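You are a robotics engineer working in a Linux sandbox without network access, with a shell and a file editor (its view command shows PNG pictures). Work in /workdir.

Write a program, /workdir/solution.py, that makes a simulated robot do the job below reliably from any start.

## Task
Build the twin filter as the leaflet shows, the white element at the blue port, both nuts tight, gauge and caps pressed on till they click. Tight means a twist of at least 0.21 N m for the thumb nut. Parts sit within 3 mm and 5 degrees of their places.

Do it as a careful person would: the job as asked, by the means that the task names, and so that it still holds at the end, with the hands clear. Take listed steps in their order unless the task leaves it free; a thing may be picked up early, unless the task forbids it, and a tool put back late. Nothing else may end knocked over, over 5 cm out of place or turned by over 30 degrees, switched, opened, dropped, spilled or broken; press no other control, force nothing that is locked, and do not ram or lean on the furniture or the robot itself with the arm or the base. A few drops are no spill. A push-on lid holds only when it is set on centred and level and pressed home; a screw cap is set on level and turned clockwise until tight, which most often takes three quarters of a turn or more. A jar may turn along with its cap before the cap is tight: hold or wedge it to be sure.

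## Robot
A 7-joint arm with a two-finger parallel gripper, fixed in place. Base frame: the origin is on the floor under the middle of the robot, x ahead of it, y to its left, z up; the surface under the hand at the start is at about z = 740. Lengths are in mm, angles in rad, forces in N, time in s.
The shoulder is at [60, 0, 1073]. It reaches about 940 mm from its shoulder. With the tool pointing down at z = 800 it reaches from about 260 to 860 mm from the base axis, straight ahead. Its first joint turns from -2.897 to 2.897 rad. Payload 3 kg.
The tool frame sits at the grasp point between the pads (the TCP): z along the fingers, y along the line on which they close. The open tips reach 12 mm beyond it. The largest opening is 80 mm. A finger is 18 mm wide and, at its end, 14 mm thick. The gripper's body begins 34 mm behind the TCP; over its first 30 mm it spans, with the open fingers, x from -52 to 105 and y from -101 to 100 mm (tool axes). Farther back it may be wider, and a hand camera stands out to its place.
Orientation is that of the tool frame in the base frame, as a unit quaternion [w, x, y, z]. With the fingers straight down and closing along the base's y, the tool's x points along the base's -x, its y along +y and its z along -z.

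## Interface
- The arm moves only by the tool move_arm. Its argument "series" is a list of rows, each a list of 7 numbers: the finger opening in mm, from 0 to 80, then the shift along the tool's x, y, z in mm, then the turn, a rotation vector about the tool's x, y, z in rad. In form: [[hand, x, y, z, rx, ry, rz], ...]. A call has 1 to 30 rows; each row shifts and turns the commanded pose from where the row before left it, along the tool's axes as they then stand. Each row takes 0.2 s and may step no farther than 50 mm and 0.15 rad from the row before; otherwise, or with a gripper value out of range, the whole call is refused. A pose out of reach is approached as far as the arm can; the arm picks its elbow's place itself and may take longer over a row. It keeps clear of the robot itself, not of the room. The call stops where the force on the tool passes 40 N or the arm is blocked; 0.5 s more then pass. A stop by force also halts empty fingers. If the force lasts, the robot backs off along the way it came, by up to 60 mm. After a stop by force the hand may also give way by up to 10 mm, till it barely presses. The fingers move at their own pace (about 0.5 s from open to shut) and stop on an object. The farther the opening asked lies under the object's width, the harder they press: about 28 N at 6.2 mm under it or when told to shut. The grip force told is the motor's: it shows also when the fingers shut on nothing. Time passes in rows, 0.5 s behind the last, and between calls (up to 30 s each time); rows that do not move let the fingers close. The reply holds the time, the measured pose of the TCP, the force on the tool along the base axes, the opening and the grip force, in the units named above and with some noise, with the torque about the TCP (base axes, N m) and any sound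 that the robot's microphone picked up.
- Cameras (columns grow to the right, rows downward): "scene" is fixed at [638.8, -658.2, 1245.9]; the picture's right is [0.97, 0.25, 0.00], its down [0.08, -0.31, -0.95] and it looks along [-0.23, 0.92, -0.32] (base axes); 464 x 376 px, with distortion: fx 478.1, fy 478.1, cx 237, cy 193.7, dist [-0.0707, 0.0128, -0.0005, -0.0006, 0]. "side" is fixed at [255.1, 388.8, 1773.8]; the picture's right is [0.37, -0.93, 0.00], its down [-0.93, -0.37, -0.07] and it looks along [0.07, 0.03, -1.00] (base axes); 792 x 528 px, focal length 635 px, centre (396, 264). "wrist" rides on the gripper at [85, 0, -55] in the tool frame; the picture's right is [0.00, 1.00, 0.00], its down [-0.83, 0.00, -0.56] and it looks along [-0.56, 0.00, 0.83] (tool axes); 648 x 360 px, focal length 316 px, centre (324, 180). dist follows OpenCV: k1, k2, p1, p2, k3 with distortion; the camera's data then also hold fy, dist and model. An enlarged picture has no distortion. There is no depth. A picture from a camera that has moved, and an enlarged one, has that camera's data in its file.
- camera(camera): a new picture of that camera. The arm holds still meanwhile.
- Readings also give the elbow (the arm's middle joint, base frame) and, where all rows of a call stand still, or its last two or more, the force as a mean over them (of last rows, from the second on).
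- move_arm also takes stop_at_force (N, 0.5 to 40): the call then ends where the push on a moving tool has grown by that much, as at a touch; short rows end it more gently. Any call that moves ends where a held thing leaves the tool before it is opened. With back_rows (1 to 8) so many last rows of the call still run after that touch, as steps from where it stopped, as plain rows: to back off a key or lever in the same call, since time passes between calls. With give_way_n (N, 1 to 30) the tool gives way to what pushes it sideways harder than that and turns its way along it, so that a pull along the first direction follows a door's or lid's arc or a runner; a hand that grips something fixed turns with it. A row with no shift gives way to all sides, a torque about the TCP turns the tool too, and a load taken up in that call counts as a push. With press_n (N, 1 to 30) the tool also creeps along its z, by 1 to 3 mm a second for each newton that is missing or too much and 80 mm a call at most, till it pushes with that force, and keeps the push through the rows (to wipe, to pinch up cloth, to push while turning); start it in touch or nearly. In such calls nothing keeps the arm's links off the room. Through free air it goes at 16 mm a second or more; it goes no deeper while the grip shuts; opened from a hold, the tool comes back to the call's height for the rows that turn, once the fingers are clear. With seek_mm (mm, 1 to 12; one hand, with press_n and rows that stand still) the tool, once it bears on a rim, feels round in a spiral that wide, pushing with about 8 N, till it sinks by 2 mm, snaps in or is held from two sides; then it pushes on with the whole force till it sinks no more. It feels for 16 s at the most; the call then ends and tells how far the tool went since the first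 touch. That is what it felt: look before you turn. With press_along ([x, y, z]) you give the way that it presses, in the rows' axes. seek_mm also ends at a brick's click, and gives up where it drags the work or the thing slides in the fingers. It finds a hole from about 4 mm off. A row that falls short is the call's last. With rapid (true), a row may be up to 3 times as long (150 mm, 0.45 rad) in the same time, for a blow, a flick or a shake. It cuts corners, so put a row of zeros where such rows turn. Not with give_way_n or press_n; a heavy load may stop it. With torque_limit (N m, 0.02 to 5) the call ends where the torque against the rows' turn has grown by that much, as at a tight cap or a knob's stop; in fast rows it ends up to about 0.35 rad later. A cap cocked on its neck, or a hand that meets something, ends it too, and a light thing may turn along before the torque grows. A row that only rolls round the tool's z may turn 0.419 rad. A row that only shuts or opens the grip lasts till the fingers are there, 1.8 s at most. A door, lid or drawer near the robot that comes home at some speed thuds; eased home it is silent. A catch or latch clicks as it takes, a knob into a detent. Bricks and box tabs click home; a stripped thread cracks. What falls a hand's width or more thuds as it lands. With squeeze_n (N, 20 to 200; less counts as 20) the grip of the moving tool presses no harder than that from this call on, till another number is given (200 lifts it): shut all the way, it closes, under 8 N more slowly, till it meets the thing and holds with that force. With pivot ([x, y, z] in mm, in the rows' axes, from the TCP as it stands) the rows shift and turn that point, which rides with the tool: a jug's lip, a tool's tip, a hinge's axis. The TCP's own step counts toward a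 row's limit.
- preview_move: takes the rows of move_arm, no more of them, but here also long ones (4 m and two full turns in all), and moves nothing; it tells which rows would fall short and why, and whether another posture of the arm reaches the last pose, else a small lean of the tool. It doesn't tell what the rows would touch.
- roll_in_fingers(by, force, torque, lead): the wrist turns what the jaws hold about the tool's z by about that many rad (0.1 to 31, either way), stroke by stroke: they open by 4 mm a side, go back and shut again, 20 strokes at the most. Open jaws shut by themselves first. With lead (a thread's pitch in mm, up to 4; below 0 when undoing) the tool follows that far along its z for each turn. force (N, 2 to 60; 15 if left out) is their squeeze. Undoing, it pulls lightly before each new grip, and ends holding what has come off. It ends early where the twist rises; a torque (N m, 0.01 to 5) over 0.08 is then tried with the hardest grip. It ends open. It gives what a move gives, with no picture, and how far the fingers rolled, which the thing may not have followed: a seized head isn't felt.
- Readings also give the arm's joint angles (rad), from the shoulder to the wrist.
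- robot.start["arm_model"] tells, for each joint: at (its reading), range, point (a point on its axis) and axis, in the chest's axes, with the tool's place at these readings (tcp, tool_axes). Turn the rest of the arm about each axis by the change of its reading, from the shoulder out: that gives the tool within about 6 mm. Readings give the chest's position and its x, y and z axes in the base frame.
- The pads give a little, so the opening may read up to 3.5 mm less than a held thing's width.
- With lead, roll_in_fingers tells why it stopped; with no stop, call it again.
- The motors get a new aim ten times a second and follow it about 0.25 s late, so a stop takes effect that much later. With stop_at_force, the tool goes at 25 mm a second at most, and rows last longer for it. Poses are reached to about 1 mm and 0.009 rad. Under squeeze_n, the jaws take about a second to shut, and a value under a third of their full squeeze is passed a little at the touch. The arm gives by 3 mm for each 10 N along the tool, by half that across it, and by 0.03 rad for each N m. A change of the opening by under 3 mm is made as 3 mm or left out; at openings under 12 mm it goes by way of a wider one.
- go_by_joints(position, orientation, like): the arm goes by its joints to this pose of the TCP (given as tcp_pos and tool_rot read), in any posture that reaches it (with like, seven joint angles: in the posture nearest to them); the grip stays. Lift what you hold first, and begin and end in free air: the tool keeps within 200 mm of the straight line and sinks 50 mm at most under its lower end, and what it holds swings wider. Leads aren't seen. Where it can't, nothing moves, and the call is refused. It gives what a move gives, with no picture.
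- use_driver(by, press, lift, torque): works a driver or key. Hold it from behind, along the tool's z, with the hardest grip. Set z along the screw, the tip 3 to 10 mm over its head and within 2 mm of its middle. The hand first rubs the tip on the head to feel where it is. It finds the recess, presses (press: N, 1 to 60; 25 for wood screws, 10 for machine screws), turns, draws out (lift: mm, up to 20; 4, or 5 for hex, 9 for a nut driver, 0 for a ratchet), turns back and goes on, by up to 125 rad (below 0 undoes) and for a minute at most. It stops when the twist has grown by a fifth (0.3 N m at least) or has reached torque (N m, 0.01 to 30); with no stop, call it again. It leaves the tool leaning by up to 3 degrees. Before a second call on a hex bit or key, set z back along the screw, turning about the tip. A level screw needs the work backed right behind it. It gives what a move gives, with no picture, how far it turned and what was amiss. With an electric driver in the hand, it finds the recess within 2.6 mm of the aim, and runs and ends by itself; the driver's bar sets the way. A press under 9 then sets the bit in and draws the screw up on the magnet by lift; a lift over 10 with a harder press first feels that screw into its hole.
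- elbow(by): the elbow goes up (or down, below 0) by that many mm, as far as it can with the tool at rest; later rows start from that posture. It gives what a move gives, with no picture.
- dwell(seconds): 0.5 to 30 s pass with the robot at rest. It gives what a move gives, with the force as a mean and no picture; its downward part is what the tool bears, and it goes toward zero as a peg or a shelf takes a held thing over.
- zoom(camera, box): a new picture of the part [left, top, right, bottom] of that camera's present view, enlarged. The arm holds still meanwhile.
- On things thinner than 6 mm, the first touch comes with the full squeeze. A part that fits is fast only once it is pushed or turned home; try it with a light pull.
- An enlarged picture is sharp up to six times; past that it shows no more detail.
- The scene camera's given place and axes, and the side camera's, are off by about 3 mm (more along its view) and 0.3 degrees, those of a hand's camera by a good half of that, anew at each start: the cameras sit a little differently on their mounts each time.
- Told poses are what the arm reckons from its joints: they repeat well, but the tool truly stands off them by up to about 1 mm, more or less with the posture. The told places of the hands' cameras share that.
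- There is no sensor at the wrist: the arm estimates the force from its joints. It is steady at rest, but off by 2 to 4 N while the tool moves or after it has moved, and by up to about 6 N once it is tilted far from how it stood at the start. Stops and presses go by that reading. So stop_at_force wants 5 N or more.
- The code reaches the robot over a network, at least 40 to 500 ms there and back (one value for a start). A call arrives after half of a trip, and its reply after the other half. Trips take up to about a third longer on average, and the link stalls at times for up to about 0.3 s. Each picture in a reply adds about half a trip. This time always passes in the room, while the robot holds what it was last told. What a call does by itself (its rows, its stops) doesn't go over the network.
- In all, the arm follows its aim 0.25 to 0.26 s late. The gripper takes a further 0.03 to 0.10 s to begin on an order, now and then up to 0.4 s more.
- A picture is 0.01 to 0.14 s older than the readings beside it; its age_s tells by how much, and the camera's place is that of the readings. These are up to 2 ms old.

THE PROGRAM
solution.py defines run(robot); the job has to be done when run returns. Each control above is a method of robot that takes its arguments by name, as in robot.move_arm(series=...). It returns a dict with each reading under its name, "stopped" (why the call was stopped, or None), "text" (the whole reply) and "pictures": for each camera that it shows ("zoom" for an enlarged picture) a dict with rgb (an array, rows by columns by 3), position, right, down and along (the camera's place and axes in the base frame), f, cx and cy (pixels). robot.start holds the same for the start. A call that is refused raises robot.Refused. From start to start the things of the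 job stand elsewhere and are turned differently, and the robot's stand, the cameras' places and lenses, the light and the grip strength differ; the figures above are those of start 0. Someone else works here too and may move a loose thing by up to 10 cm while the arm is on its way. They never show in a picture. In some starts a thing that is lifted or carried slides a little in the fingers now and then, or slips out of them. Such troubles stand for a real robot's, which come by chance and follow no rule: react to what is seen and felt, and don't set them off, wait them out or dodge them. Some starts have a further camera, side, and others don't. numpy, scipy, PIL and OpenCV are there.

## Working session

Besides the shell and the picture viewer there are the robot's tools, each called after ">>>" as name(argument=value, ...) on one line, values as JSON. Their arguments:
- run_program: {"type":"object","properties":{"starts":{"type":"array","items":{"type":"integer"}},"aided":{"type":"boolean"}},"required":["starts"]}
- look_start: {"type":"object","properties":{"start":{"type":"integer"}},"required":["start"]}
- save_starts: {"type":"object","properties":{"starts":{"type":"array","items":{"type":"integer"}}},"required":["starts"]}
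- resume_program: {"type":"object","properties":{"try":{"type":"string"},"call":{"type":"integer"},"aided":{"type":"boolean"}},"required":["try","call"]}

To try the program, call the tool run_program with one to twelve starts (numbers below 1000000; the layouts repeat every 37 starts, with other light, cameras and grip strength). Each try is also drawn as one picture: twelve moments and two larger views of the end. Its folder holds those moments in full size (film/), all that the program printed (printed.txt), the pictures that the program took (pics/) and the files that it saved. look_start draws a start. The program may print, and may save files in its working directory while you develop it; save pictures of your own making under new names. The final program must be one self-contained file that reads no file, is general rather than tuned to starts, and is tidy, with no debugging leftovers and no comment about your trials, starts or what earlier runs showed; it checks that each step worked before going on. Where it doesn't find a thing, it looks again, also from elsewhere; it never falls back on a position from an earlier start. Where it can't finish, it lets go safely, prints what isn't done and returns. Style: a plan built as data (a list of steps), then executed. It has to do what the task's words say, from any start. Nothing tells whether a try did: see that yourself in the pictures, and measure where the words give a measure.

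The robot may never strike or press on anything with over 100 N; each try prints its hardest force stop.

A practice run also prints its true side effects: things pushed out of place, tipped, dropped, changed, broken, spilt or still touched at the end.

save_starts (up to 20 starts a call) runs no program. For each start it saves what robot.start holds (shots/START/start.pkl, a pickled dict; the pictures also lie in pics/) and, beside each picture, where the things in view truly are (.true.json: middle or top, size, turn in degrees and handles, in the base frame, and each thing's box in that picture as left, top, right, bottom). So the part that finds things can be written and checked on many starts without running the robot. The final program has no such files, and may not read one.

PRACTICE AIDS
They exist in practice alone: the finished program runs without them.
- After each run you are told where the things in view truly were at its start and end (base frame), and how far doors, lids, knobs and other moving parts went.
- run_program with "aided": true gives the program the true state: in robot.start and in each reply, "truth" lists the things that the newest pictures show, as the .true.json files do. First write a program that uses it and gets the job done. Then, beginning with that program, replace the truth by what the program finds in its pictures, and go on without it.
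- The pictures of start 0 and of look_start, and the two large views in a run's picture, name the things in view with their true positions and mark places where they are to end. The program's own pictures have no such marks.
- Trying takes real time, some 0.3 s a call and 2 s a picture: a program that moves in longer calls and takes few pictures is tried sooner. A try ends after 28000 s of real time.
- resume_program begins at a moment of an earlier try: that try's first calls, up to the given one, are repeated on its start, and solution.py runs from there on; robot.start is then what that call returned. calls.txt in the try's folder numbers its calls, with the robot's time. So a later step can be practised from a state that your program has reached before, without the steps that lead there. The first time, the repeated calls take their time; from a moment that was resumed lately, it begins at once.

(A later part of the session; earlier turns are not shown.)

```bash
cd /workdir; sed -n 460,920p dev/main.py
```

```text
        bench = cv2.fillConvexPoly(np.zeros_like(bare), cv2.convexHull(np.int32(cells[:, ::-1])), 1)
        tall = (bench | shifted(bench, 200 * back)) & anywhere((view, view.valid) for view in self.views) & (1 - bare)
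        tones = self.layer(BENCH)[2]
        tall[(tones[..., 0] < -0.2) & (tones[..., 2] > -0.25)] = 0
        plate = [on_manifold(manifold, np.add(PLATE, 15) * way) for way in ((1, 1), (1, -1), (-1, -1), (-1, 1))]
        self.covered = cv2.erode(bench, disc(20)) & (1 - bare)
        for mask in (tall, self.covered):
            cv2.fillConvexPoly(mask, np.int32((plate - self.corner) / self.CELL), 0)
        tall = cv2.morphologyEx(tall, cv2.MORPH_CLOSE, disc(8))
        tall &= cv2.dilate(cv2.morphologyEx(tall, cv2.MORPH_OPEN, disc(66)), disc(32))
        tall = cv2.dilate(cv2.morphologyEx(tall, cv2.MORPH_CLOSE, disc(40)), disc(10))
        self.heights, deep = BENCH + 15.0 * tall, tall
        for depth in range(4, 132, 4):      # the leaflet leans back, away from the robot
            deep = deep & shifted(tall, depth * back)
            self.heights += 8 * deep
        self.free = cv2.distanceTransform(bare & bench, cv2.DIST_L2, 5) * self.CELL

    def leftovers(self, parts, known=np.zeros((0, 2))):
        """The covered places that are neither these parts nor near the known places."""
        mask = np.zeros_like(self.covered)
        mask[tuple(np.clip(np.int32((known - self.corner) / self.CELL), 0, np.subtract(self.size, 1)).T[::-1])] = 1
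        mask = cv2.dilate(mask, None, iterations=3)
        for part in parts:
            cv2.circle(mask, np.int32((part.middle[:2] - self.corner) / self.CELL).tolist(),
                       int((part.kind.radius + 8) / self.CELL), 1, -1)
        return self.covered & (1 - mask)


# ------------------------------------------------------------------ the arm

class Arm:
    """Moves the hand between poses of the base frame, and takes pictures with it."""
    TWISTS = (-1.7, 3.3)     # the range of the hand's yaw, from where the camera faces the robot

    def __init__(self, robot):
        self.robot = robot
        self.sounds = ""
        self.note(robot.start)
        self.aimed = self.axes       # the commanded attitude, along which the rows are counted
        self.opening = min(80.0, self.gap)
        self.shoulder = np.add(robot.start["chest position"], robot.start["arm_model"]["point"][0])
        self.lane = (380, 620)       # the radii between which the hand travels
        self.mount = np.zeros(6)     # the camera's shift and turn on the hand
        self.green = None            # the bench's hue to that camera
        self.lens = View(robot.start["pictures"]["wrist"], self.axes, self.mount).matrix @ self.axes

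    def note(self, reply):
        w, *xyz = reply["tool_rot"]
        self.at, self.axes = np.array(reply["tcp_pos"], float), Rotation.from_quat([*xyz, w]).as_matrix()
        self.gap, self.stopped, self.joints = reply["finger_gap"], reply.get("stopped"), reply["joint angles"]
        self.sounds += str(reply.get("heard", ""))
        return reply

    def polar(self, at, axes):
        """A pose as bearing, radius and height about the shoulder, and the hand's twist and lean."""
        x, y = at[:2] - self.shoulder[:2]
        bearing, (yaw, lean) = np.arctan2(y, x), yaw_and_lean(axes)
        twist = (yaw - bearing - np.pi + 2.35) % (2 * np.pi) - 2.35
        return np.array([bearing, np.hypot(x, y), at[2], twist, lean])

    def pose(self, bearing, radius, z, twist, lean):
        at = np.array([*(self.shoulder[:2] + radius * unit(bearing)), z])
        return at, attitude(bearing + np.pi + twist, lean)

    def wrist(self, at, axes):
        """Where the wrist joint is in a pose."""
        behind = at - 210 * axes[:, 2]
        outward = np.cross(axes[:, 2], np.cross(behind - self.shoulder, axes[:, 2]))
        side = np.sign(outward[:2] @ (at - self.shoulder)[:2])
        return behind - 88 * side * outward / np.linalg.norm(outward)

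    def reach_to_spare(self, at, axes):
        """How far a pose lies within what the elbow and the wrist allow, in mm."""
        wrist = self.wrist(at, axes) - self.shoulder
        distance, level = np.linalg.norm(wrist), np.linalg.norm(wrist[:2])
        at_wrist = np.arccos(np.clip((393 ** 2 + distance ** 2 - 327 ** 2) / (2 * 393 * distance), -1, 1))
        forearm = np.arctan2(level, -wrist[2]) - at_wrist - 0.21       # from straight down
        bend = forearm - np.arctan2(axes[:2, 2] @ wrist[:2] / level, -axes[2, 2])
        return min(717 - distance, distance - 200, 60 * (bend - 0.1), 60 * (3.0 - bend))

    def move(self, *poses, stride=45.0, **options):
        """Goes straight from pose to pose, and tells whether it got through."""
        at, axes, rows = self.at, self.aimed, []
        for goal, goal_axes in poses:
            spin = Rotation.from_matrix(axes.T @ goal_axes).as_rotvec()
            count = int(np.ceil(max(1, np.linalg.norm(goal - at) / stride, np.linalg.norm(spin) / 0.14)))
            for _ in range(count):
                rows.append([float(v) for v in (self.opening, *((goal - at) / count @ axes), *(spin / count))])
                axes = axes @ turn(spin / count)
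            at = goal
        for first in range(0, len(rows), 30):
            self.note(self.robot.move_arm(series=rows[first:first + 30], **options))
            if self.stopped:
                break
        off = Rotation.from_matrix(axes.T @ self.axes).as_rotvec()
        self.aimed = axes @ turn(off * (0.3 if np.linalg.norm(off) < 0.02 else 1))
        return not self.stopped and self.near(at, 6 + 0.25 * len(rows))

    def near(self, at, limit):
        return np.linalg.norm(self.at - at) < limit

    def go(self, *poses, stride=45.0):
        """A move through free air."""
        if not (self.move(*poses, stride=stride) or not self.stopped and self.near(poses[-1][0], 25)
                and self.move(poses[-1], stride=stride)):
            raise Setback(f"the arm didn't get through ({self.stopped or 'out of reach'})")

    def sweep(self, *corners, stride=44):
        """Goes round the shoulder from one polar pose to the next."""
        here, poses = self.polar(self.at, self.axes), []
        for there in corners:
            way = there - here
            length = np.linalg.norm([way[0] * max(here[1], there[1]), way[1], way[2]])
            count = int(np.ceil(max(length / stride, np.hypot(way[0] + way[3], way[4]) / 0.135)))
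            poses += [self.pose(*(here + way * (i + 1) / count)) for i in range(count)]
            here = there
        self.go(*poses)

    def travel(self, at, axes, z=CRUISE, stride=44):
        """Goes up, round the shoulder at a middling radius with the hand upright, and down to a pose."""
        here, there = self.polar(self.at, self.axes), self.polar(at, axes)
        corners = np.array([here, here, there, there, there])
        corners[:4, 2] = np.maximum(corners[:4, 2], z)
        if abs(here[0] - there[0]) > 0.1 or abs(here[4]) + abs(there[4]) > 0.1:
            corners[1:3, 1], corners[1:3, 4] = np.clip(corners[1:3, 1], *self.lane), 0
        self.sweep(*corners, stride=stride)

    def unwind(self):
        """Goes back to the plain posture, if the elbow or the wrist has wandered off."""
        if abs(self.joints[2]) > 0.9 or abs(self.joints[4]) > 1.6:
            bearing, _, _, twist, _ = self.polar(self.at, self.axes)
            at, axes = self.pose(bearing, 480, 1060, twist, 0.0)
            *xyz, w = Rotation.from_matrix(axes).as_quat().tolist()
            with suppress(Setback):
                self.travel(at, axes)
            with suppress(self.robot.Refused):
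                self.note(self.robot.go_by_joints(position=at.tolist(), orientation=[w, *xyz],
                                                  like=[float(bearing), -0.1, 0, 2.1, 0, 0.7, float(-twist)]))
                self.aimed = self.axes

    def rise(self, z):
        self.go((np.array([*self.at[:2], max(z, self.at[2])]), self.axes), stride=30)

    def hold(self, opening=None, rows=2, **options):
        """Stands still, while the fingers move or the tool presses."""
        self.opening = self.opening if opening is None else opening
        self.note(self.robot.move_arm(series=[[float(self.opening), 0, 0, 0, 0, 0, 0]] * rows, **options))
        if options:
            self.aimed = self.axes

    def press(self, force, rows, **options):
        self.hold(rows=rows, press_n=force, press_along=[float(v) for v in -UP @ self.axes], **options)

    def screw(self, lead, torque):
        """Screws in what the fingers hold; gives the twist at which that stopped, or 0 if it ran free."""
        self.note(self.robot.roll_in_fingers(by=31, lead=lead, torque=torque))
        self.aimed = self.axes
        if "rose to the torque" in str(self.stopped):
            return torque
        slip = re.search(r"slip, at about ([\d.]+) N m", str(self.stopped))
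        return float(slip[1]) if slip else 0.0

    def overview(self):
        view = Overview(self.robot.camera(camera="wrist")["pictures"]["wrist"], self.axes, self.mount, self.green)
        self.green = view.green
        return view

    def zoom(self, point, radius):
        """An enlarged picture of what lies within radius of a point, if that is in sight."""
        u, v, depth = self.lens @ ((point - self.at) @ self.axes - CAMERA)
        u, v, half = u / depth, v / depth, max(30, radius * 330 / depth)
        if not (depth > 0 and 10 < u < 638 and 10 < v < 350):
            return None
        box = [max(0, u - 1.8 * half), max(0, v - half), min(648, u + 1.8 * half), min(360, v + half)]
        reply = self.robot.zoom(camera="wrist", box=[float(edge) for edge in box])
        return View(reply["pictures"]["zoom"], self.axes, self.mount)


# ------------------------------------------------------------------ the job

@dataclass(eq=False)
class Part:
    """A loose part."""
    kind: Kind
    top: np.ndarray           # the middle of its top face
    tilt: float = 0.0         # from upright
    heading: float = 0.0      # the way that its top is tilted

    @property
    def axes(self):
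        return attitude(self.heading, -self.tilt)

    @property
    def middle(self):
        return self.top + self.axes[:, 2] * self.kind.height / 2

    @property
    def askew(self):
        return 0 < self.tilt < np.pi

    @property
    def fallen(self):
        return self.tilt > 0.6

    def overlaps(self, other):
        return np.linalg.norm((self.middle - other.middle)[:2]) < 0.8 * (self.kind.radius + other.kind.radius)

    def skew(self, axes):
        """The angle between its axis and the pads of fingers in this attitude."""
        return np.arcsin(min(1.0, abs(axes[:, 1] @ self.axes[:, 2])))

    def endwise(self, axes):
        """Whether fingers in this attitude close on its ends."""
        return self.skew(axes) > 1

    def width(self, axes):
        return self.kind.height if self.endwise(axes) else self.kind.width

    def turned(self, angle):
        top = self.middle + turn(angle * UP) @ (self.top - self.middle)
        return Part(self.kind, top, self.tilt, self.heading + angle)

    def neighbours(self):
        """The part in this pose and in those that look much like it."""
        if self.kind is RING:
            return [Part(RING, self.top, tilt, heading) for tilt in (0.0, 0.15, 0.3, 0.4, 0.5)
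                    for heading in np.arange(0, 6.2 if tilt else 0.1, 0.26)]
        return [self.turned(angle) for angle in ((0, -0.035, 0.035) if self.askew else (0,))]


@dataclass
class Hold:
    """A part in the fingers."""
    kind: Kind
    top: np.ndarray           # the middle of its top face, in the tool frame
    lean: float               # the hand's lean at which it is upright
    width: float              # between the fingers
    skew: float               # as Part.skew
    seen: tuple = None        # how the camera last saw it

    @property
    def awry(self):
        """Held so, it can be moved but not stood up."""
        return self.skew > 0.08


class Job:
    PLAIN = 0.36     # the share of an outline that counts as seeing a part that stands free
    FAIR = 0.25      # the same for one that has fallen, in any pose
    FAINT = 0.2      # the same for one that is partly hidden, or is steel on steel

    def __init__(self, robot):
        self.arm = Arm(robot)
        self.done = []           # steps
        self.loose = []          # parts
        self.held = None
        self.manifold = None     # its pose
        self.chart = None
        self.clutter = None      # the places that are covered by things other than parts
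        self.bumps = []          # posts for what the fingers ran into in the present step
        self.setbacks = 0        # in the present step
        self.at_site = False     # whether the step's part may be on its site
        self.random = np.random.default_rng(0)

    # -------------------------------------------------------------- finding things

    def look_over_bench(self):
        """Overviews of the whole bench; after setbacks they are taken from other places."""
        arm, views = self.arm, []
        arm.opening = 0
        arm.unwind()
        start = arm.polar(arm.at, arm.axes)
        arm.travel(*arm.pose(start[0], 570, 1110, np.pi / 2, 0.0))
        ahead, seen, station = {0}, set(), 0
        while ahead:
            station = min(ahead, key=lambda k: abs(k - station) + 0.1 * k)
            seen.add(station)
            bearing = start[0] + 0.35 * (station - 0.4 * self.setbacks % 1)
            arm.sweep(np.array([bearing, 570, 1110, np.pi / 2, 0.6]))
            views.append(arm.overview())
            bench = views[-1].ground(np.argwhere(views[-1].bare[::4, ::4])[:, ::-1] * 4.0, BENCH)
            ways = (bench - arm.shoulder)[:, :2] @ [1, 1j] / np.exp(1j * bearing)
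            for side, beyond in ((-1, 0.25), (1, -0.05)):       # the fingers hide part of the second side
                goes_on = ((np.abs(ways) < 900) & (side * np.angle(ways) > beyond)).sum() > 300
                if abs(bearing + 0.35 * side) < 2.3 and (goes_on or not any(v.bare.mean() > 0.1 for v in views)):
                    ahead.add(station + side)
            ahead -= seen
        return views

    def survey(self):
        """Finds the manifold and the loose parts."""
        lost_at, before = self.arm.at, self.loose
        views = self.look_over_bench()
        manifold = Chart(views).manifold()
        if manifold is None:
            raise Setback("the manifold wasn't found")
        if self.manifold is None or max(np.linalg.norm(self.tip(s, manifold) - self.tip(s)) for s in SITES) > 5:
            self.calibrate(manifold)
            for view in views:
                view.correct(self.arm.mount)
        chart = Chart(views)
        chart.scenery(self.manifold, self.arm.shoulder[:2])
        self.chart, self.loose = chart, []
        sighted = self.sort_out()
        if self.clutter is None:
            self.loose = sighted
            self.clutter = chart.place(*np.nonzero(chart.leftovers([p for p in sighted if p.kind is not RING])))
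            if self.missing():
                raise Setback(f"no {self.missing()[0].name} was found")
            return
        self.loose = [part for part in sighted if any(
            old.kind is part.kind and not old.tilt and np.linalg.norm(old.top - part.top) < 7 for old in before)]
        for kind in self.missing():
            self.search(kind, lost_at)

    def missing(self):
        """The kind of each part that is neither fitted nor found."""
        known = [thing.kind for thing in self.done + self.loose]
        return [kind for kind in KINDS for _ in range(kind.count - known.count(kind))]

    def sightings(self, kinds):
        """What looks like an upright part of these kinds off the manifold, the likeliest first."""
        found = [(score + 0.03 * (floor == RACK_TOP), Part(kind, top)) for kind in KINDS if kind in kinds
                 for floor in ((RACK_TOP, BENCH) if kind is RING else (BENCH,))
                 for score, top in self.chart.sightings(kind, floor, 0.025 * max(0, self.setbacks - 1))]
        return [part for _, part in sorted(found, key=lambda one: -one[0]) if off_plate(self.manifold, part.top) > 0]

    def sort_out(self):
        """Gives each spot to the missing part that fits it best."""
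        missing, parts = self.missing(), []
        for part in self.sightings(missing):
            if part.kind in missing and not any(part.overlaps(other) for other in parts):
                missing.remove(part.kind)
                parts.append(part)
        return parts

    def search(self, kind, lost_at):
        """Looks for a part that has moved or fallen: at its sightings, at new things on the bench, on the plate."""
        def distance(spot):
            return np.linalg.norm(spot[:2] - lost_at[:2])
        sighted = [part.top for part in self.sightings([kind]) if not any(map(part.overlaps, self.loose))]
        new = self.chart.band(np.float32(self.chart.leftovers(self.loose, self.clutter)), 0, 14)
        new = sorted((place for _, place in self.chart.peaks(new, 0.2, 45)), key=distance)
        sighted, new = ([spot for spot in spots if np.linalg.norm(spot[:2] - self.arm.shoulder[:2]) < 920]
                        for spots in (sighted, new))
        plate = sorted((on_manifold(self.manifold, (x, 0)) for x in (-108, -36, 36, 108)), key=distance)
        for spot in sighted[:2] + new[:4] + plate:
            if all(np.linalg.norm(spot[:2] - part.middle[:2]) > 12 for part in self.loose) and self.examine(kind, spot):
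                return

    def look_round(self, place):
        """Brings the camera to four sides of a place in turn."""
        arm = self.arm
        bearing, radius = arm.polar(np.array([*place[:2], 0]), arm.axes)[:2]
        twists = (-1.5, 0.0, 1.57, 3.1)
        for twist in twists if arm.polar(arm.at, arm.axes)[3] < 0.8 else twists[::-1]:
            arm.travel(*arm.pose(bearing, np.clip(radius, 340, 690), CRUISE, twist, 0.0))
            yield

    def examine(self, kind, spot):
        """Works out whether and how a part of a kind rests near a spot, and notes it among the loose parts."""
        spot = np.array([*spot[:2], BENCH + 20])
        views = [self.arm.zoom(spot, 58 + max(kind.radius, kind.height / 2)) for _ in self.look_round(spot)]
        part = self.make_out(kind, spot, [view for view in views if view]) if any(views) else None
        if part:
            self.loose.append(part)
        return part

    def make_out(self, kind, spot, views):
        middles = spot + lattice((52, 52, 0), 2.2)
        taken = [(part.middle, part.kind.radius) for part in self.loose] + [(self.tip(site), 10) for site in SITES]
        for place, radius in taken:
            middles = middles[np.linalg.norm((middles - place)[:, :2], axis=1) > radius + 5]
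        floors = np.where(off_plate(self.manifold, middles) < 0, PLATE_TOP, BENCH)
        ways = [(0.0, 0.0, floors)]
        if kind is RING:
            ways.append((0.0, 0.0, RACK_TOP))
        elif not kind.reversible:
            ways.append((np.pi, 0.0, floors))
        ways += [(tilt, heading, floors) for tilt in kind.rests
                 for heading in np.arange(0, np.pi if kind.reversible else 2 * np.pi, 0.1 / np.sin(tilt))]
        by_tilt = {}
        for tilt, heading, floor in ways:
            axes = attitude(heading, -tilt)
            tops = middles - axes[:, 2] * kind.height / 2
            tops[:, 2] = floor + kind.drop(tilt)
            shares = agreement(views, kind.profile, axes, tops, 1.4)
            by_tilt.setdefault(tilt, []).append((shares.max(), Part(kind, tops[shares.argmax()], tilt, heading)))
        guesses = [guess for rivals in by_tilt.values()
                   for _, guess in sorted(rivals, key=lambda one: -one[0])[:max(2, 18 // len(by_tilt))]]
        best = (self.FAIR, None)
        for guess in guesses:
            spans = (2.4, 2.4, 1.6 * guess.askew, 3.2 * (guess.askew and kind is LID))
            for part in guess.neighbours():
                part.top, lean, share = fit(views, kind.profile, part.top, spans, attitude(part.heading), -part.tilt)
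                part.tilt = -lean
                best = max(best, (share - 0.04 * (kind is RING and part.askew), part), key=lambda one: one[0])
        return best[1]

    def tip(self, site, manifold=None):
        return np.array([*on_manifold(self.manifold if manifold is None else manifold, site.at), site.top])

    def follow(self, site, place):
        """Turns and shifts the manifold's pose till a site lies at this place; work on it can move it a little."""
        lever, miss = self.tip(site)[:2] - self.manifold[:2], place - self.tip(site)[:2]
        self.manifold[2] += np.linalg.det([lever, miss]) / (lever @ lever + 60 ** 2)
        self.manifold[:2] += place - self.tip(site)[:2]

    def landmark(self, site):
        """The edges of the highest thing at a site, and their height."""
        marks = [(step.kind.circles, step.top) for step in self.done if step.site is site]
        return max([(site.tip, site.top), *marks], key=lambda mark: mark[1])

    def calibrate(self, manifold):
        """Measures the manifold from four sides and, the first time, how the camera sits on the hand."""
        arm, shots = self.arm, []
        for _ in self.look_round(manifold):
            for site in SITES:
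                circles, z = self.landmark(site)
                view = arm.zoom(np.array([*on_manifold(manifold, site.at), z]), max(circles)[0] + 15)
                shots += [(site, circles, z, view)] if view else []
        mount, firmness = arm.mount, 1 if self.manifold is None else 100
        for span in (8, 1.5):
            pixels = [view.project(fit([view], circles, np.array([*on_manifold(manifold, site.at), z]),
                                       (span, span, 0, 0))[0]) for site, circles, z, view in shots]

            def misses(guess):
                errors = [(guess[3:] - arm.mount) * np.repeat([0.05, 30], 3) * firmness]
                for (site, _, z, view), pixel in zip(shots, pixels):
                    view.correct(guess[3:])
                    errors.append(view.ground(pixel, z)[:2] - on_manifold(guess[:3], site.at))
                return np.concatenate(errors)
            result = least_squares(misses, [*manifold, *mount], loss="soft_l1", f_scale=0.3,
                                   x_scale=[1, 1, 0.01, 1, 1, 1, 0.005, 0.005, 0.005])
            manifold, mount = result.x[:3], result.x[3:]
            errors = np.abs(misses(result.x))
        if np.percentile(errors, 75) > 0.6:
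            raise Setback("the manifold doesn't look as it should")
        self.manifold, arm.mount = manifold, mount
        distance = np.linalg.norm(manifold[:2] - arm.shoulder[:2])
        arm.lane = (max(380, distance - 40), np.clip(distance + 140, 620, 750))       # well in from the bench's edge

    @staticmethod
    def look_pose(point, radius, axes, z):
        """The pose at height z in which the camera looks down on a disc as steeply as it can."""
        yaw, lean = yaw_and_lean(axes)
        camera = axes @ CAMERA
        aside = max(0.0, (z + camera[2] - point[2]) * np.tan(0.11 - lean) + radius + 8)
        return np.array([*(point[:2] + aside * unit(yaw) - camera[:2]), z]), axes

    def find(self, circles, point, span, least):
        """Where these circles are seen near a point, or None."""
        view = self.arm.zoom(point, max(circles)[0] + span + 5)
        if view is None:
            return None
        found, _, share = fit([view], circles, point, (span, span, 0, 0))
        return found if share > least else None

    # -------------------------------------------------------------- making room

    def others(self, part):
```

```bash
cd /workdir; sed -n 920,1362p dev/main.py
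```

```text
    def others(self, part):
        """The loose parts other than this one."""
        return [other for other in self.loose if part is None or np.linalg.norm(other.middle - part.middle) > 1]

    def posts(self, but_part=None, but_site=None):
        """What stands on the bench, as upright cylinders (x, y, radius, top)."""
        posts = [(*part.middle[:2], np.hypot(part.kind.radius, part.askew * part.kind.height / 2) + 1.5,
                  part.top[2] + part.kind.drop(np.pi - part.tilt)) for part in self.others(but_part)]
        posts += [(*self.tip(site)[:2], site.radius, site.top) for site in SITES if site is not but_site]
        posts += [(*self.tip(step.site)[:2], step.kind.radius, step.top) for step in self.done]
        return np.array(posts + self.bumps)

    def gaps(self, at, axes, hand, posts):
        """What the hand has to spare in a pose: to each post, the plate and the scenery, and in its reach."""
        points = np.vstack([at + hand @ axes.T, self.arm.wrist(at, axes) + KNUCKLE])
        aside = np.c_[np.linalg.norm(points[:, None, :2] - posts[:, :2], axis=2) - posts[:, 2],
                      off_plate(self.manifold, points)]
        above = points[:, None, 2] - [*posts[:, 3], PLATE_TOP]
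        gaps = np.where((aside > 0) & (above > 0), np.hypot(aside, above), np.maximum(aside, above))
        heights = self.chart.read(self.chart.heights, points)
        over = (points[:, 2] - heights) * np.where(heights > BENCH, 0.5, 4.0)
        return [*gaps.min(0), over.min(), self.arm.reach_to_spare(at, axes)]

    def best_attitude(self, poses_for, opening, attitudes, posts):
        """The attitude with most room in all the poses that poses_for gives for it, and that room."""
        arm, hand = self.arm, hand_points(opening)
        now = arm.polar(arm.at, arm.axes)[3]
        options = []
        for axes in attitudes:
            poses = poses_for(axes)
            twists = [arm.polar(*pose)[3] for pose in poses]
            if arm.TWISTS[0] < min(twists) and max(twists) < arm.TWISTS[1]:
                gaps = np.min([self.gaps(*pose, hand, posts) for pose in poses], 0)
                over_scenery = (self.chart.read(self.chart.heights, poses[0][0] + hand @ axes.T) > BENCH).mean()
                cost = (np.maximum(12 - gaps, 0) ** 2).sum() + 30 * over_scenery + abs(twists[0] - now)
                options.append((cost + 3 * self.setbacks * self.random.random(), gaps.min(), axes))
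        _, room, axes = min(options, key=lambda option: option[0], default=(INF, -INF, attitudes[0]))
        return axes, room

    # -------------------------------------------------------------- taking a part

    @staticmethod
    def grasp_place(part, axes):
        kind = part.kind
        if not part.fallen:
            to_cord = np.cross(part.axes[:, 2], np.cross(part.axes[:, 2], axes[:, 1])) / np.cos(part.skew(axes))
            return part.top + 26.8 * (kind is RING) * to_cord + kind.grip * axes[:, 2]
        at = part.top + part.axes[:, 2] * min(10, kind.height / 3)
        if part.endwise(axes):
            at = part.middle + (kind.radius - 4) * UP
        return np.array([*at[:2], max(at[2], part.top[2] - kind.drop(part.tilt) + 16.5)])

    def ways_to_take(self, part):
        """Lists of attitudes, the preferred first; a fallen part is best taken so that it can be stood up."""
        if not part.tilt:
            ways = [all_round(lean) for lean in (0.0, 0.35, 0.55, 0.75)]
            if part.kind is RING and RACK_TOP < part.top[2] < PLATE_TOP:
                rails = self.chart.rails(part.top)
                ways.insert(0, [attitude(rails + side) for side in (np.pi / 2, -np.pi / 2)])
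            return ways
        if not part.askew:
            return [all_round(lean) for lean in (-0.5, -0.3, 0.0, 0.4, 0.75)]
        if not part.fallen:
            ways = [[attitude(part.heading, -part.tilt), attitude(part.heading + np.pi, part.tilt)], all_round(0.0)]
            if part.kind is RING:       # its high side stands clear of what props it up
                ways.insert(0, [attitude(part.heading + np.pi / 2 + aside) for aside in ticks(0.6, 0.1)])
            return ways
        ways = [[attitude(part.heading, ahead), attitude(part.heading + np.pi, back)]
                for ahead, back in ((-0.5, 0.8), (-0.3, 0.5), (0.0, 0.0), (0.3, -0.5))]
        return ways + [[attitude(part.heading + side, lean) for side in (np.pi / 2, -np.pi / 2)]
                       for lean in (0.0, 0.45, -0.45)]

    def plan_grasp(self, part, site=None):
        """The attitude in which to take a part, and its merit."""
        def poses_for(axes):
            at = self.grasp_place(part, axes) + 6 * UP * (part.kind is RING)      # the tips feel for a ring's floor
            last = (at + 125 * UP, axes) if part.tilt else self.look_pose(part.top, part.kind.radius, axes, LOOK)
            return (at, axes), (np.array([*at[:2], max(at[2], 860)]), axes), last
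        plans = []
        for rank, attitudes in enumerate([all_round(0.0)] if site else self.ways_to_take(part)):
            axes, room = self.best_attitude(poses_for, part.width(attitudes[0]) + 12, attitudes, self.posts(part, site))
            plans.append((axes, min(room, 14) - 8 * rank if room > 1 else room - 100))
            if room > 3:
                break
        return max(plans, key=lambda plan: plan[1])

    def close_in(self, part, axes):
        """Comes down over an upright part, measuring its place on the way."""
        arm, kind = self.arm, part.kind
        arm.travel(*self.look_pose(part.top, kind.radius, axes, LOOK))
        top = self.find(kind.circles, part.top, 8, self.PLAIN)
        if top is None:
            self.loose = self.others(part)
            raise Setback(f"the {kind.name} isn't where it was")
        part.top = top
        at = self.grasp_place(part, axes)
        arm.go((np.array([*at[:2], LOOK]), axes), (np.array([*at[:2], top[2] + 26]), axes), stride=35)
        again = self.find(kind.circles, top, 4, self.PLAIN)
        if again is None or np.linalg.norm(again - top) > 3:
            raise Setback(f"the {kind.name} has moved")

    def grasp(self, part, axes):
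        arm, kind = self.arm, part.kind
        arm.unwind()
        arm.opening = min(80, part.width(axes) + 12)
        if part.tilt or self.at_site:
            arm.travel(self.grasp_place(part, axes) + 70 * UP, axes)
        else:
            self.close_in(part, axes)
        at = self.grasp_place(part, axes)
        if kind is RING:
            arm.go((at + 9 * UP, axes), stride=15)
            arm.move((at, axes), stride=1.5, stop_at_force=5)
        else:
            arm.move((at + 10 * UP, axes), (at, axes), stride=12, stop_at_force=12)
        tips = [arm.at + arm.axes @ [0, side * (arm.opening / 2 + 7), 12] for side in (-1, 1)]
        bumps = [(*tip[:2], 8, tip[2] + 4) for tip in tips]
        if not arm.near(at, 9 if part.fallen or kind is RING else 5):
            self.bumps += bumps
            raise Setback(f"the fingers met something over the {kind.name}")
        arm.hold(0)
        self.loose = self.others(part)
        top, axis = (part.top - arm.at) @ arm.axes, part.axes[:, 2] @ arm.axes
        top[1] = 26.8 * (kind is RING)
        self.held = Hold(kind, top, np.arctan2(-axis[0], axis[2]), part.width(axes), part.skew(axes))
        if not self.holds():
            self.bumps += bumps
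            raise Setback(f"the fingers didn't close on the {kind.name}")
        if not part.fallen and not self.held.awry:
            self.held.seen = self.see_held(3)

    def holds(self):
        return self.held and self.arm.gap > 1.5 and -3.8 < self.arm.gap - self.held.width < 2.5

    def see_held(self, span):
        """The held part's top (tool frame) and lean as the camera sees them, and the share seen."""
        arm, held = self.arm, self.held
        axes, top = arm.axes @ turn([0, -held.lean, 0]), arm.at + arm.axes @ held.top
        view = arm.zoom(top + axes[:, 2] * held.kind.height / 3, held.kind.radius + held.kind.height / 4 + 10)
        spans = (span, 2.4, span, span) if held.kind is RING else (0, 0.8, span, span)
        top, tilt, share = fit([view], held.kind.profile, top, spans, axes)
        return (top - arm.at) @ arm.axes, held.lean - tilt, share

    def check_held(self):
        """Makes sure that the part is still held, and allows for any slide in the fingers."""
        held = self.held
        if not self.holds():
            raise Setback(f"the {held.kind.name} slipped out")
        if held.seen:
            top, lean, share = self.see_held(8)
            slide, tilt = top - held.seen[0], lean - held.seen[1]
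            if share > 0.6 * held.seen[2] and (np.linalg.norm(slide) > 2 or abs(tilt) > 0.08):
                held.top, held.lean, held.seen = held.top + slide, held.lean + tilt, (top, lean, share)

    def let_go(self):
        self.arm.hold(self.held.width + 9)
        self.held = None

    def depths(self, lean):
        """How far the held part and the hand reach under the TCP at a lean of the hand."""
        held, axes = self.held, attitude(0, lean)
        drop = held.kind.drop(np.arccos(np.cos(held.skew) * np.cos(held.lean - lean)))
        return drop - (axes @ held.top)[2], -(hand_points(held.width) @ axes[2]).min()

    def carry_height(self, lean):
        leans = np.linspace(0, [yaw_and_lean(self.arm.axes)[1], lean], 4).ravel()
        return CLEAR + max(max(self.depths(one)) for one in leans)

    def free_spots(self):
        """Free spots on the bench that the hand reaches well, the best first."""
        arm = self.arm
        spots = np.array([arm.pose(bearing, radius, BENCH, 0, 0)[0]
                          for bearing in np.arange(-2.0, 2.0, 0.04) for radius in range(440, 760, 20)])
        free = np.minimum(self.chart.read(self.chart.free, spots), 90)
        for post in self.posts():
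            free = np.minimum(free, np.linalg.norm(spots[:, :2] - post[:2], axis=1) - post[2])
        merit = free - 0.05 * np.linalg.norm(spots - arm.at, axis=1) + 4 * self.setbacks * self.random.random(len(free))
        for _ in range(6):
            spot = spots[merit.argmax()]
            merit[np.linalg.norm(spots - spot, axis=1) < 50] = -INF
            yield spot

    def set_aside(self):
        """Stands the held part on a free spot, as upright as the bench lets the hand turn."""
        arm, held, kind = self.arm, self.held, self.held.kind
        lean = next((one for one in np.linspace(0 if held.awry else np.clip(held.lean, -0.8, 1.2), 0, 40)
                     if np.diff(self.depths(one))[0] < 2), 0.0)
        part_depth, hand_depth = self.depths(lean)
        plans = []
        for spot in self.free_spots():
            at = spot + max(part_depth, hand_depth + 2.5) * UP
            axes, room = self.best_attitude(lambda axes: [(at, axes), (at + 130 * UP, axes)], held.width + 9,
                                            all_round(lean), self.posts())
            plans.append((room, at, axes))
            if room > 6:
                break
        _, at, axes = max(plans, key=lambda plan: plan[0])
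        arm.travel(at + 75 * UP, axes, self.carry_height(lean), CARRY_STRIDE)
        lowest = np.array([*at[:2], BENCH + max(part_depth - 4, hand_depth + 2.5)])
        if not arm.move((at + 12 * UP, axes), stride=8, stop_at_force=12) and not arm.near(at, 25):
            raise Setback(f"something is in the way of the {kind.name}")
        arm.move((lowest, axes), stride=2, stop_at_force=6)
        top = arm.at + arm.axes @ held.top
        self.let_go()
        arm.rise(LOOK)
        if held.seen:
            self.loose.append(Part(kind, np.array([*top[:2], BENCH + kind.height])))
        elif not self.examine(kind, at):
            raise Setback(f"the {kind.name} didn't stay where it was put")

    def take(self, kind):
        """Takes a part with the hand upright; one that can't be had so is first stood up or brought nearer."""
        for _ in range(6):
            parts = [part for part in self.loose if part.kind is kind]
            parts = [part for part in parts if part.tilt] or parts
            parts += [part.turned(np.pi) for part in parts if part.fallen and kind.reversible]
            if not parts:
                raise Setback(f"no {kind.name} was found")
            part, axes, merit = max(((part, *self.plan_grasp(part)) for part in parts), key=lambda plan: plan[2])
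            if merit < -106:
                break
            self.grasp(part, axes)
            if abs(self.held.lean) < 0.1 and not self.held.awry:
                return
            self.set_aside()
        raise Setback(f"the {kind.name} can't be taken where it is")

    # -------------------------------------------------------------- fitting a part

    def aim(self, step, lean, top):
        """Carries the held part over its site; gives the site's place as seen there and the hand's yaw."""
        arm, held, site = self.arm, self.held, step.site
        z = self.carry_height(lean)
        below = [(done.kind.circles, done.top) for done in self.done if done.site is site and done.kind is not RING]
        circles, height = below[-1] if below else site.foot
        mark = np.array([*self.tip(site)[:2], height])

        def poses_for(axes):
            at = np.array([*mark[:2], top]) - axes @ held.top
            return (at, axes), self.look_pose(mark, max(circles)[0], axes, z)
        axes, _ = self.best_attitude(poses_for, held.width + 9, all_round(lean), self.posts(None, site))
        arm.travel(*poses_for(axes)[1], z, CARRY_STRIDE)
        self.at_site = True
        self.check_held()
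        seen = self.find(circles, mark, 8, self.FAINT)
        if seen is None:
            raise Setback(f"the {site.name} isn't where it was")
        tip = self.find(site.tip, np.array([*seen[:2], site.top]), 2, self.PLAIN) if below else None
        tip = seen if tip is None else tip
        self.follow(site, tip[:2])
        return (seen if step.kind in (WHITE_ELEMENT, BLACK_ELEMENT) else tip)[:2], yaw_and_lean(axes)[0]

    def bring(self, step):
        """Takes the step's part and holds it just over its site, or takes hold of it there."""
        arm = self.arm
        top = self.on_site(step) if self.at_site else None
        self.at_site = top is not None
        if self.at_site:
            part = Part(step.kind, top)
            self.grasp(part, self.plan_grasp(part, step.site)[0])
            return
        self.take(step.kind)
        place, yaw = self.aim(step, self.held.lean, step.top)
        axes = attitude(yaw, self.held.lean)
        at = np.array([*place, step.site.top + step.kind.height + 7]) - axes @ self.held.top
        arm.go((np.array([*at[:2], arm.at[2]]), axes), (at, axes), stride=25)

    def sink(self, step, top, slack):
        """Lowers the held part till its top is at this height, feeling for the way if need be."""
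        arm, held = self.arm, self.held

        def short():
            return (arm.at + arm.axes @ held.top)[2] - top
        for rest, stride in ((8, 8), (-3, 2)):
            if short() > rest and not arm.move((arm.at - (short() - rest) * UP, arm.aimed),
                                               stride=stride, stop_at_force=9):
                break
        for force, allowed in ((12, slack), (18, slack + 1), (24, slack + 2)):
            if not self.holds():
                raise Setback(f"the {held.kind.name} slipped out")
            if short() < allowed:
                return
            arm.press(force, 4, seek_mm=3)
        if short() > slack + 2:
            raise Setback(f"the {held.kind.name} doesn't go onto the {step.site.name}")

    def look_at_site(self, step):
        """Where the top of the step's part belongs, and two views of it; after a setback, from a new side."""
        arm, radius = self.arm, step.kind.radius
        home = np.array([*self.tip(step.site)[:2], step.top])
        swing = np.copysign(0.8, np.mean(arm.TWISTS) - arm.polar(arm.at, arm.axes)[3]) if self.setbacks else 0
        axes = attitude(yaw_and_lean(arm.axes)[0] + swing)
        arm.rise(LOOK + 20)
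        views = []
        for at in (np.array([*home[:2], LOOK + 20]), self.look_pose(home, radius, axes, LOOK + 20)[0]):
            arm.travel(at, axes, LOOK + 20)
            views.append(arm.zoom(home + 4 * UP, radius + 12))
        return home, views

    def on_site(self, step):
        """The top of the step's part, if that is seen on its site."""
        home, views = self.look_at_site(step)
        top, _, share = fit(views, step.kind.circles, home + 4 * UP, (4.5, 4.5, 9, 0))
        least = self.PLAIN if step.action == "press_on" else self.FAINT       # a bare port looks a little like a cap
        return top if share > least and top[2] > step.top - 4 else None

    def check_home(self, step):
        top = self.on_site(step)
        if top is None or abs(top[2] - step.top) > (5.5 if step.kind is RING else 3.1):
            raise Setback(f"the {step.kind.name} isn't home")

    def high_side(self, step):
        """The direction in which a ring has caught on the edge of its boss, or None."""
        home, views = self.look_at_site(step)
        level = fit(views, RING.profile, home, (3, 3, 0, 0))[2]
        share, way = max((fit(views, RING.profile, home + [*(-1.8 * unit(way)), 5], (1, 1, 0, 0),
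                              attitude(way), 0.18)[2], way) for way in np.arange(0, 6.2, 0.39))
        return way if share > max(self.PLAIN, level + 0.01) else None

    def dab(self, site, way):
        """Pushes down with one fingertip on a side of a boss."""
        arm, plans = self.arm, []
        arm.opening = 46
        spot = np.array([*(self.tip(site)[:2] + 31.5 * unit(way)), BOSS_TOP - 3])
        for fingertip in ([0, -30, 12], [0, 30, 12]):
            def poses_for(axes):
                return [(spot - axes @ fingertip + lift * UP, axes) for lift in (0, 15, 125)]
            axes, room = self.best_attitude(poses_for, 46, [attitude(way), attitude(way + np.pi)], self.posts())
            plans.append((room, *poses_for(axes)))
        room, down, near, over = max(plans, key=lambda plan: plan[0])
        if room > 1:
            arm.travel(*over)
            if arm.move(near, stride=12, stop_at_force=12):
                arm.move(down, stride=2, stop_at_force=8)

    def hook(self, step):
        """Takes a ring down the stud aslant, hooks its low side round the boss and lets it swing home."""
        arm = self.arm
        self.take(RING)
        tilt = RING_LEAN - self.held.lean
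        top = PLATE_TOP + 8.5 + 27 * np.sin(tilt)
        place, yaw = self.aim(step, RING_LEAN, top)
        axes = attitude(yaw, RING_LEAN)
        middle = self.held.top + [0, 0, 2]
        hooked = np.array([*(place - (BOSS_RADIUS + 2 - 27 * np.cos(tilt)) * unit(yaw)), top - 2]) - axes @ middle
        wide = hooked - [*(2 * unit(yaw)), 0]
        arm.go((np.array([*wide[:2], arm.at[2]]), axes), (wide + 95 * UP, axes), stride=25)
        if arm.move((wide + 85 * UP, axes), (wide + 6 * UP, axes), stride=8, stop_at_force=9):
            arm.move((wide, axes), (hooked, axes), stride=2, stop_at_force=9)
        if not arm.near(hooked, 5):
            raise Setback("the ring doesn't go down the stud")
        self.let_go()

    def lay_on(self, step):
        if not self.at_site:
            self.hook(step)
        for _ in range(3):
            way = self.high_side(step)
            if way is None:
                break
            self.dab(step.site, way)

    def slide_on(self, step):
        self.bring(step)
        self.sink(step, step.top, 1.8)
        self.let_go()

    def screw_on(self, step):
        least, enough, asked = NUT_TWIST
        self.bring(step)
        self.sink(step, step.top + 8, 1.8)
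        twist = 0.0
        for _ in range(6):
            twist = max(twist, self.arm.screw(NUT_PITCH, asked))
            if twist >= enough:
                break
        self.let_go()
        if twist < least:
            raise Setback("the thumb nut doesn't get tight")

    def press_on(self, step):
        arm = self.arm
        if not self.at_site:
            arm.sounds = ""
        self.bring(step)
        self.sink(step, step.top, 6)
        for force in (25, 30):
            arm.press(force, 8)
            clicked = any(word in arm.sounds for word in CLICKS)
            if clicked:
                break
        self.let_go()
        if not clicked:
            raise Setback(f"the {step.kind.name} didn't click")

    # -------------------------------------------------------------- running the plan

    def free_hand(self):
        """Puts down what is still held, and lifts the hand clear."""
        arm = self.arm
        if self.holds():
            self.at_site = False
            self.set_aside()
        self.held = None
        arm.hold(min(80, arm.gap + 8))
        arm.rise(CRUISE)

    def perform(self, step):
        """Does a step and checks it; after a setback it takes stock and tries again."""
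        self.at_site, self.bumps = False, []
        for setbacks in range(TRIES):
            self.setbacks = setbacks
            try:
                if setbacks:
                    self.free_hand()
                    self.at_site = self.at_site and self.on_site(step) is not None
                if not self.at_site and (setbacks or self.chart is None):
                    self.survey()
                getattr(self, step.action)(step)
                self.check_home(step)
                self.done.append(step)
                return True
            except (Setback, self.arm.robot.Refused) as setback:
                print(f"Setback: {setback}.")
        return False

    def withdraw(self):
        for setbacks in range(TRIES):
            self.setbacks = setbacks
            with suppress(Setback, self.arm.robot.Refused):
                self.free_hand()
                return
        print("Not done: moving the hand clear.")


def run(robot):
    job = Job(robot)
    for step in PLAN:
        if not job.perform(step):
            break
    job.withdraw()
    for step in PLAN[len(job.done):]:
        print(f"Not done: the {step.kind.name} on the {step.site.name}.")
```

```bash
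cd /workdir; cp dev/main.py solution.py; cp dev/main.py dev/main_v035.py; python -m py_compile solution.py && echo ok; (python -m pyflakes solution.py 2>/dev/null || true); awk 'length>120' solution.py | wc -l
```

```text
ok
0
```

>>> run_program(starts=[20,26])

```text
start 20: the program ran to its end; ended at 866 s after 372 calls; force stops 0; side effects: none; picture: runs/035_start20/film.png
truly, at the start (base frame, mm): filter manifold middle [390.0, 360.0, 802.0], turned -43.0 degrees; seal ring middle [498.0, 512.0, 755.0], turned -46.0 degrees; support core middle [180.0, 505.0, 767.0], turned 14.0 degrees; white filter element middle [486.0, 184.0, 767.0], turned -59.0 degrees; polished tube middle [190.0, 387.0, 775.0], turned -168.0 degrees; tube lid middle [282.0, 652.0, 748.0], turned -40.0 degrees; seal ring middle [553.0, 457.0, 755.0], turned -46.0 degrees; support core middle [632.0, 58.0, 767.0], turned -25.0 degrees; black filter element middle [254.0, 495.0, 767.0], turned 43.0 degrees; polished tube middle [678.0, 188.0, 775.0], turned 45.0 degrees; tube lid middle [420.0, 133.0, 748.0], turned -115.0 degrees; thumb nut middle [354.0, 619.0, 749.0], turned -163.0 degrees; blue port cap middle [403.0, 498.0, 751.0], turned 114.0 degrees; thumb nut middle [580.0, 354.0, 749.0], turned 98.0 degrees; red port cap middle [691.0, 354.0, 751.0], turned 142.0 degrees; pressure gauge middle [650.0, 300.0, 756.0], turned -169.0 degrees
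truly, at the end (base frame, mm): filter manifold middle [390.0, 360.0, 802.0], turned -43.0 degrees; seal ring middle [438.0, 331.0, 768.0], turned -71.0 degrees; support core middle [358.0, 407.0, 805.0], turned -10.0 degrees; white filter element middle [358.0, 406.0, 805.0], turned -35.0 degrees; polished tube middle [439.0, 331.0, 805.0], turned 160.0 degrees; tube lid middle [358.0, 405.0, 841.0], turned -57.0 degrees; seal ring middle [358.0, 406.0, 768.0], turned -35.0 degrees; support core middle [439.0, 332.0, 805.0], turned 11.0 degrees; black filter element middle [440.0, 331.0, 805.0], turned 15.0 degrees; polished tube middle [359.0, 406.0, 805.0], turned 80.0 degrees; tube lid middle [439.0, 331.0, 841.0], turned -94.0 degrees; thumb nut middle [439.0, 331.0, 857.0], turned 109.0 degrees; blue port cap middle [312.0, 449.0, 782.0], turned -158.0 degrees; thumb nut middle [358.0, 406.0, 857.0], turned 45.0 degrees; red port cap middle [485.0, 289.0, 782.0], turned 67.0 degrees; pressure gauge middle [370.0, 338.0, 788.0], turned 159.0 degrees

start 26: the program ran to its end; ended at 1097 s after 441 calls; force stops 0; side effects: none; picture: runs/035_start26/film.png
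truly, at the start (base frame, mm): filter manifold middle [326.0, 358.0, 802.0], turned -48.0 degrees; seal ring middle [373.0, 487.0, 755.0], turned -30.0 degrees; support core middle [139.0, 485.0, 767.0], turned 39.0 degrees; white filter element middle [466.0, 216.0, 767.0], turned -43.0 degrees; polished tube middle [106.0, 730.0, 775.0], turned 142.0 degrees; tube lid middle [50.0, 499.0, 748.0], turned 159.0 degrees; seal ring middle [440.0, 448.0, 755.0], turned -30.0 degrees; support core middle [535.0, 377.0, 767.0], turned -77.0 degrees; black filter element middle [233.0, 550.0, 767.0], turned -16.0 degrees; polished tube middle [717.0, 84.0, 775.0], turned 48.0 degrees; tube lid middle [450.0, 110.0, 748.0], turned -32.0 degrees; thumb nut middle [269.0, 601.0, 749.0], turned 118.0 degrees; blue port cap middle [511.0, 479.0, 751.0], turned 36.0 degrees; thumb nut middle [727.0, 267.0, 749.0], turned 85.0 degrees; red port cap middle [570.0, 339.0, 751.0], turned 167.0 degrees; pressure gauge middle [539.0, 169.0, 756.0], turned -98.0 degrees
truly, at the end (base frame, mm): filter manifold middle [326.0, 358.0, 802.0], turned -48.0 degrees; seal ring middle [298.0, 406.0, 768.0], turned -112.0 degrees; support core middle [371.0, 326.0, 805.0], turned 17.0 degrees; white filter element middle [299.0, 407.0, 805.0], turned -7.0 degrees; polished tube middle [372.0, 325.0, 805.0], turned 106.0 degrees; tube lid middle [298.0, 407.0, 841.0], turned 115.0 degrees; seal ring middle [371.0, 324.0, 768.0], turned -23.0 degrees; support core middle [299.0, 406.0, 805.0], turned -57.0 degrees; black filter element middle [371.0, 326.0, 805.0], turned -28.0 degrees; polished tube middle [298.0, 407.0, 805.0], turned 100.0 degrees; tube lid middle [372.0, 326.0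, 841.0], turned 0.0 degrees; thumb nut middle [298.0, 407.0, 857.0], turned 47.0 degrees; blue port cap middle [256.0, 453.0, 782.0], turned 91.0 degrees; thumb nut middle [372.0, 325.0, 857.0], turned 62.0 degrees; red port cap middle [414.0, 278.0, 782.0], turned 26.0 degrees; pressure gauge middle [304.0, 338.0, 788.0], turned 70.0 degrees
Setback: the arm didn't get through (stopped in row 4: the held thing left the tool; the commanded pose is now the measured one).
Setback: the arm didn't get through (stopped in row 4: the held thing left the tool; the commanded pose is now the measured one).
```

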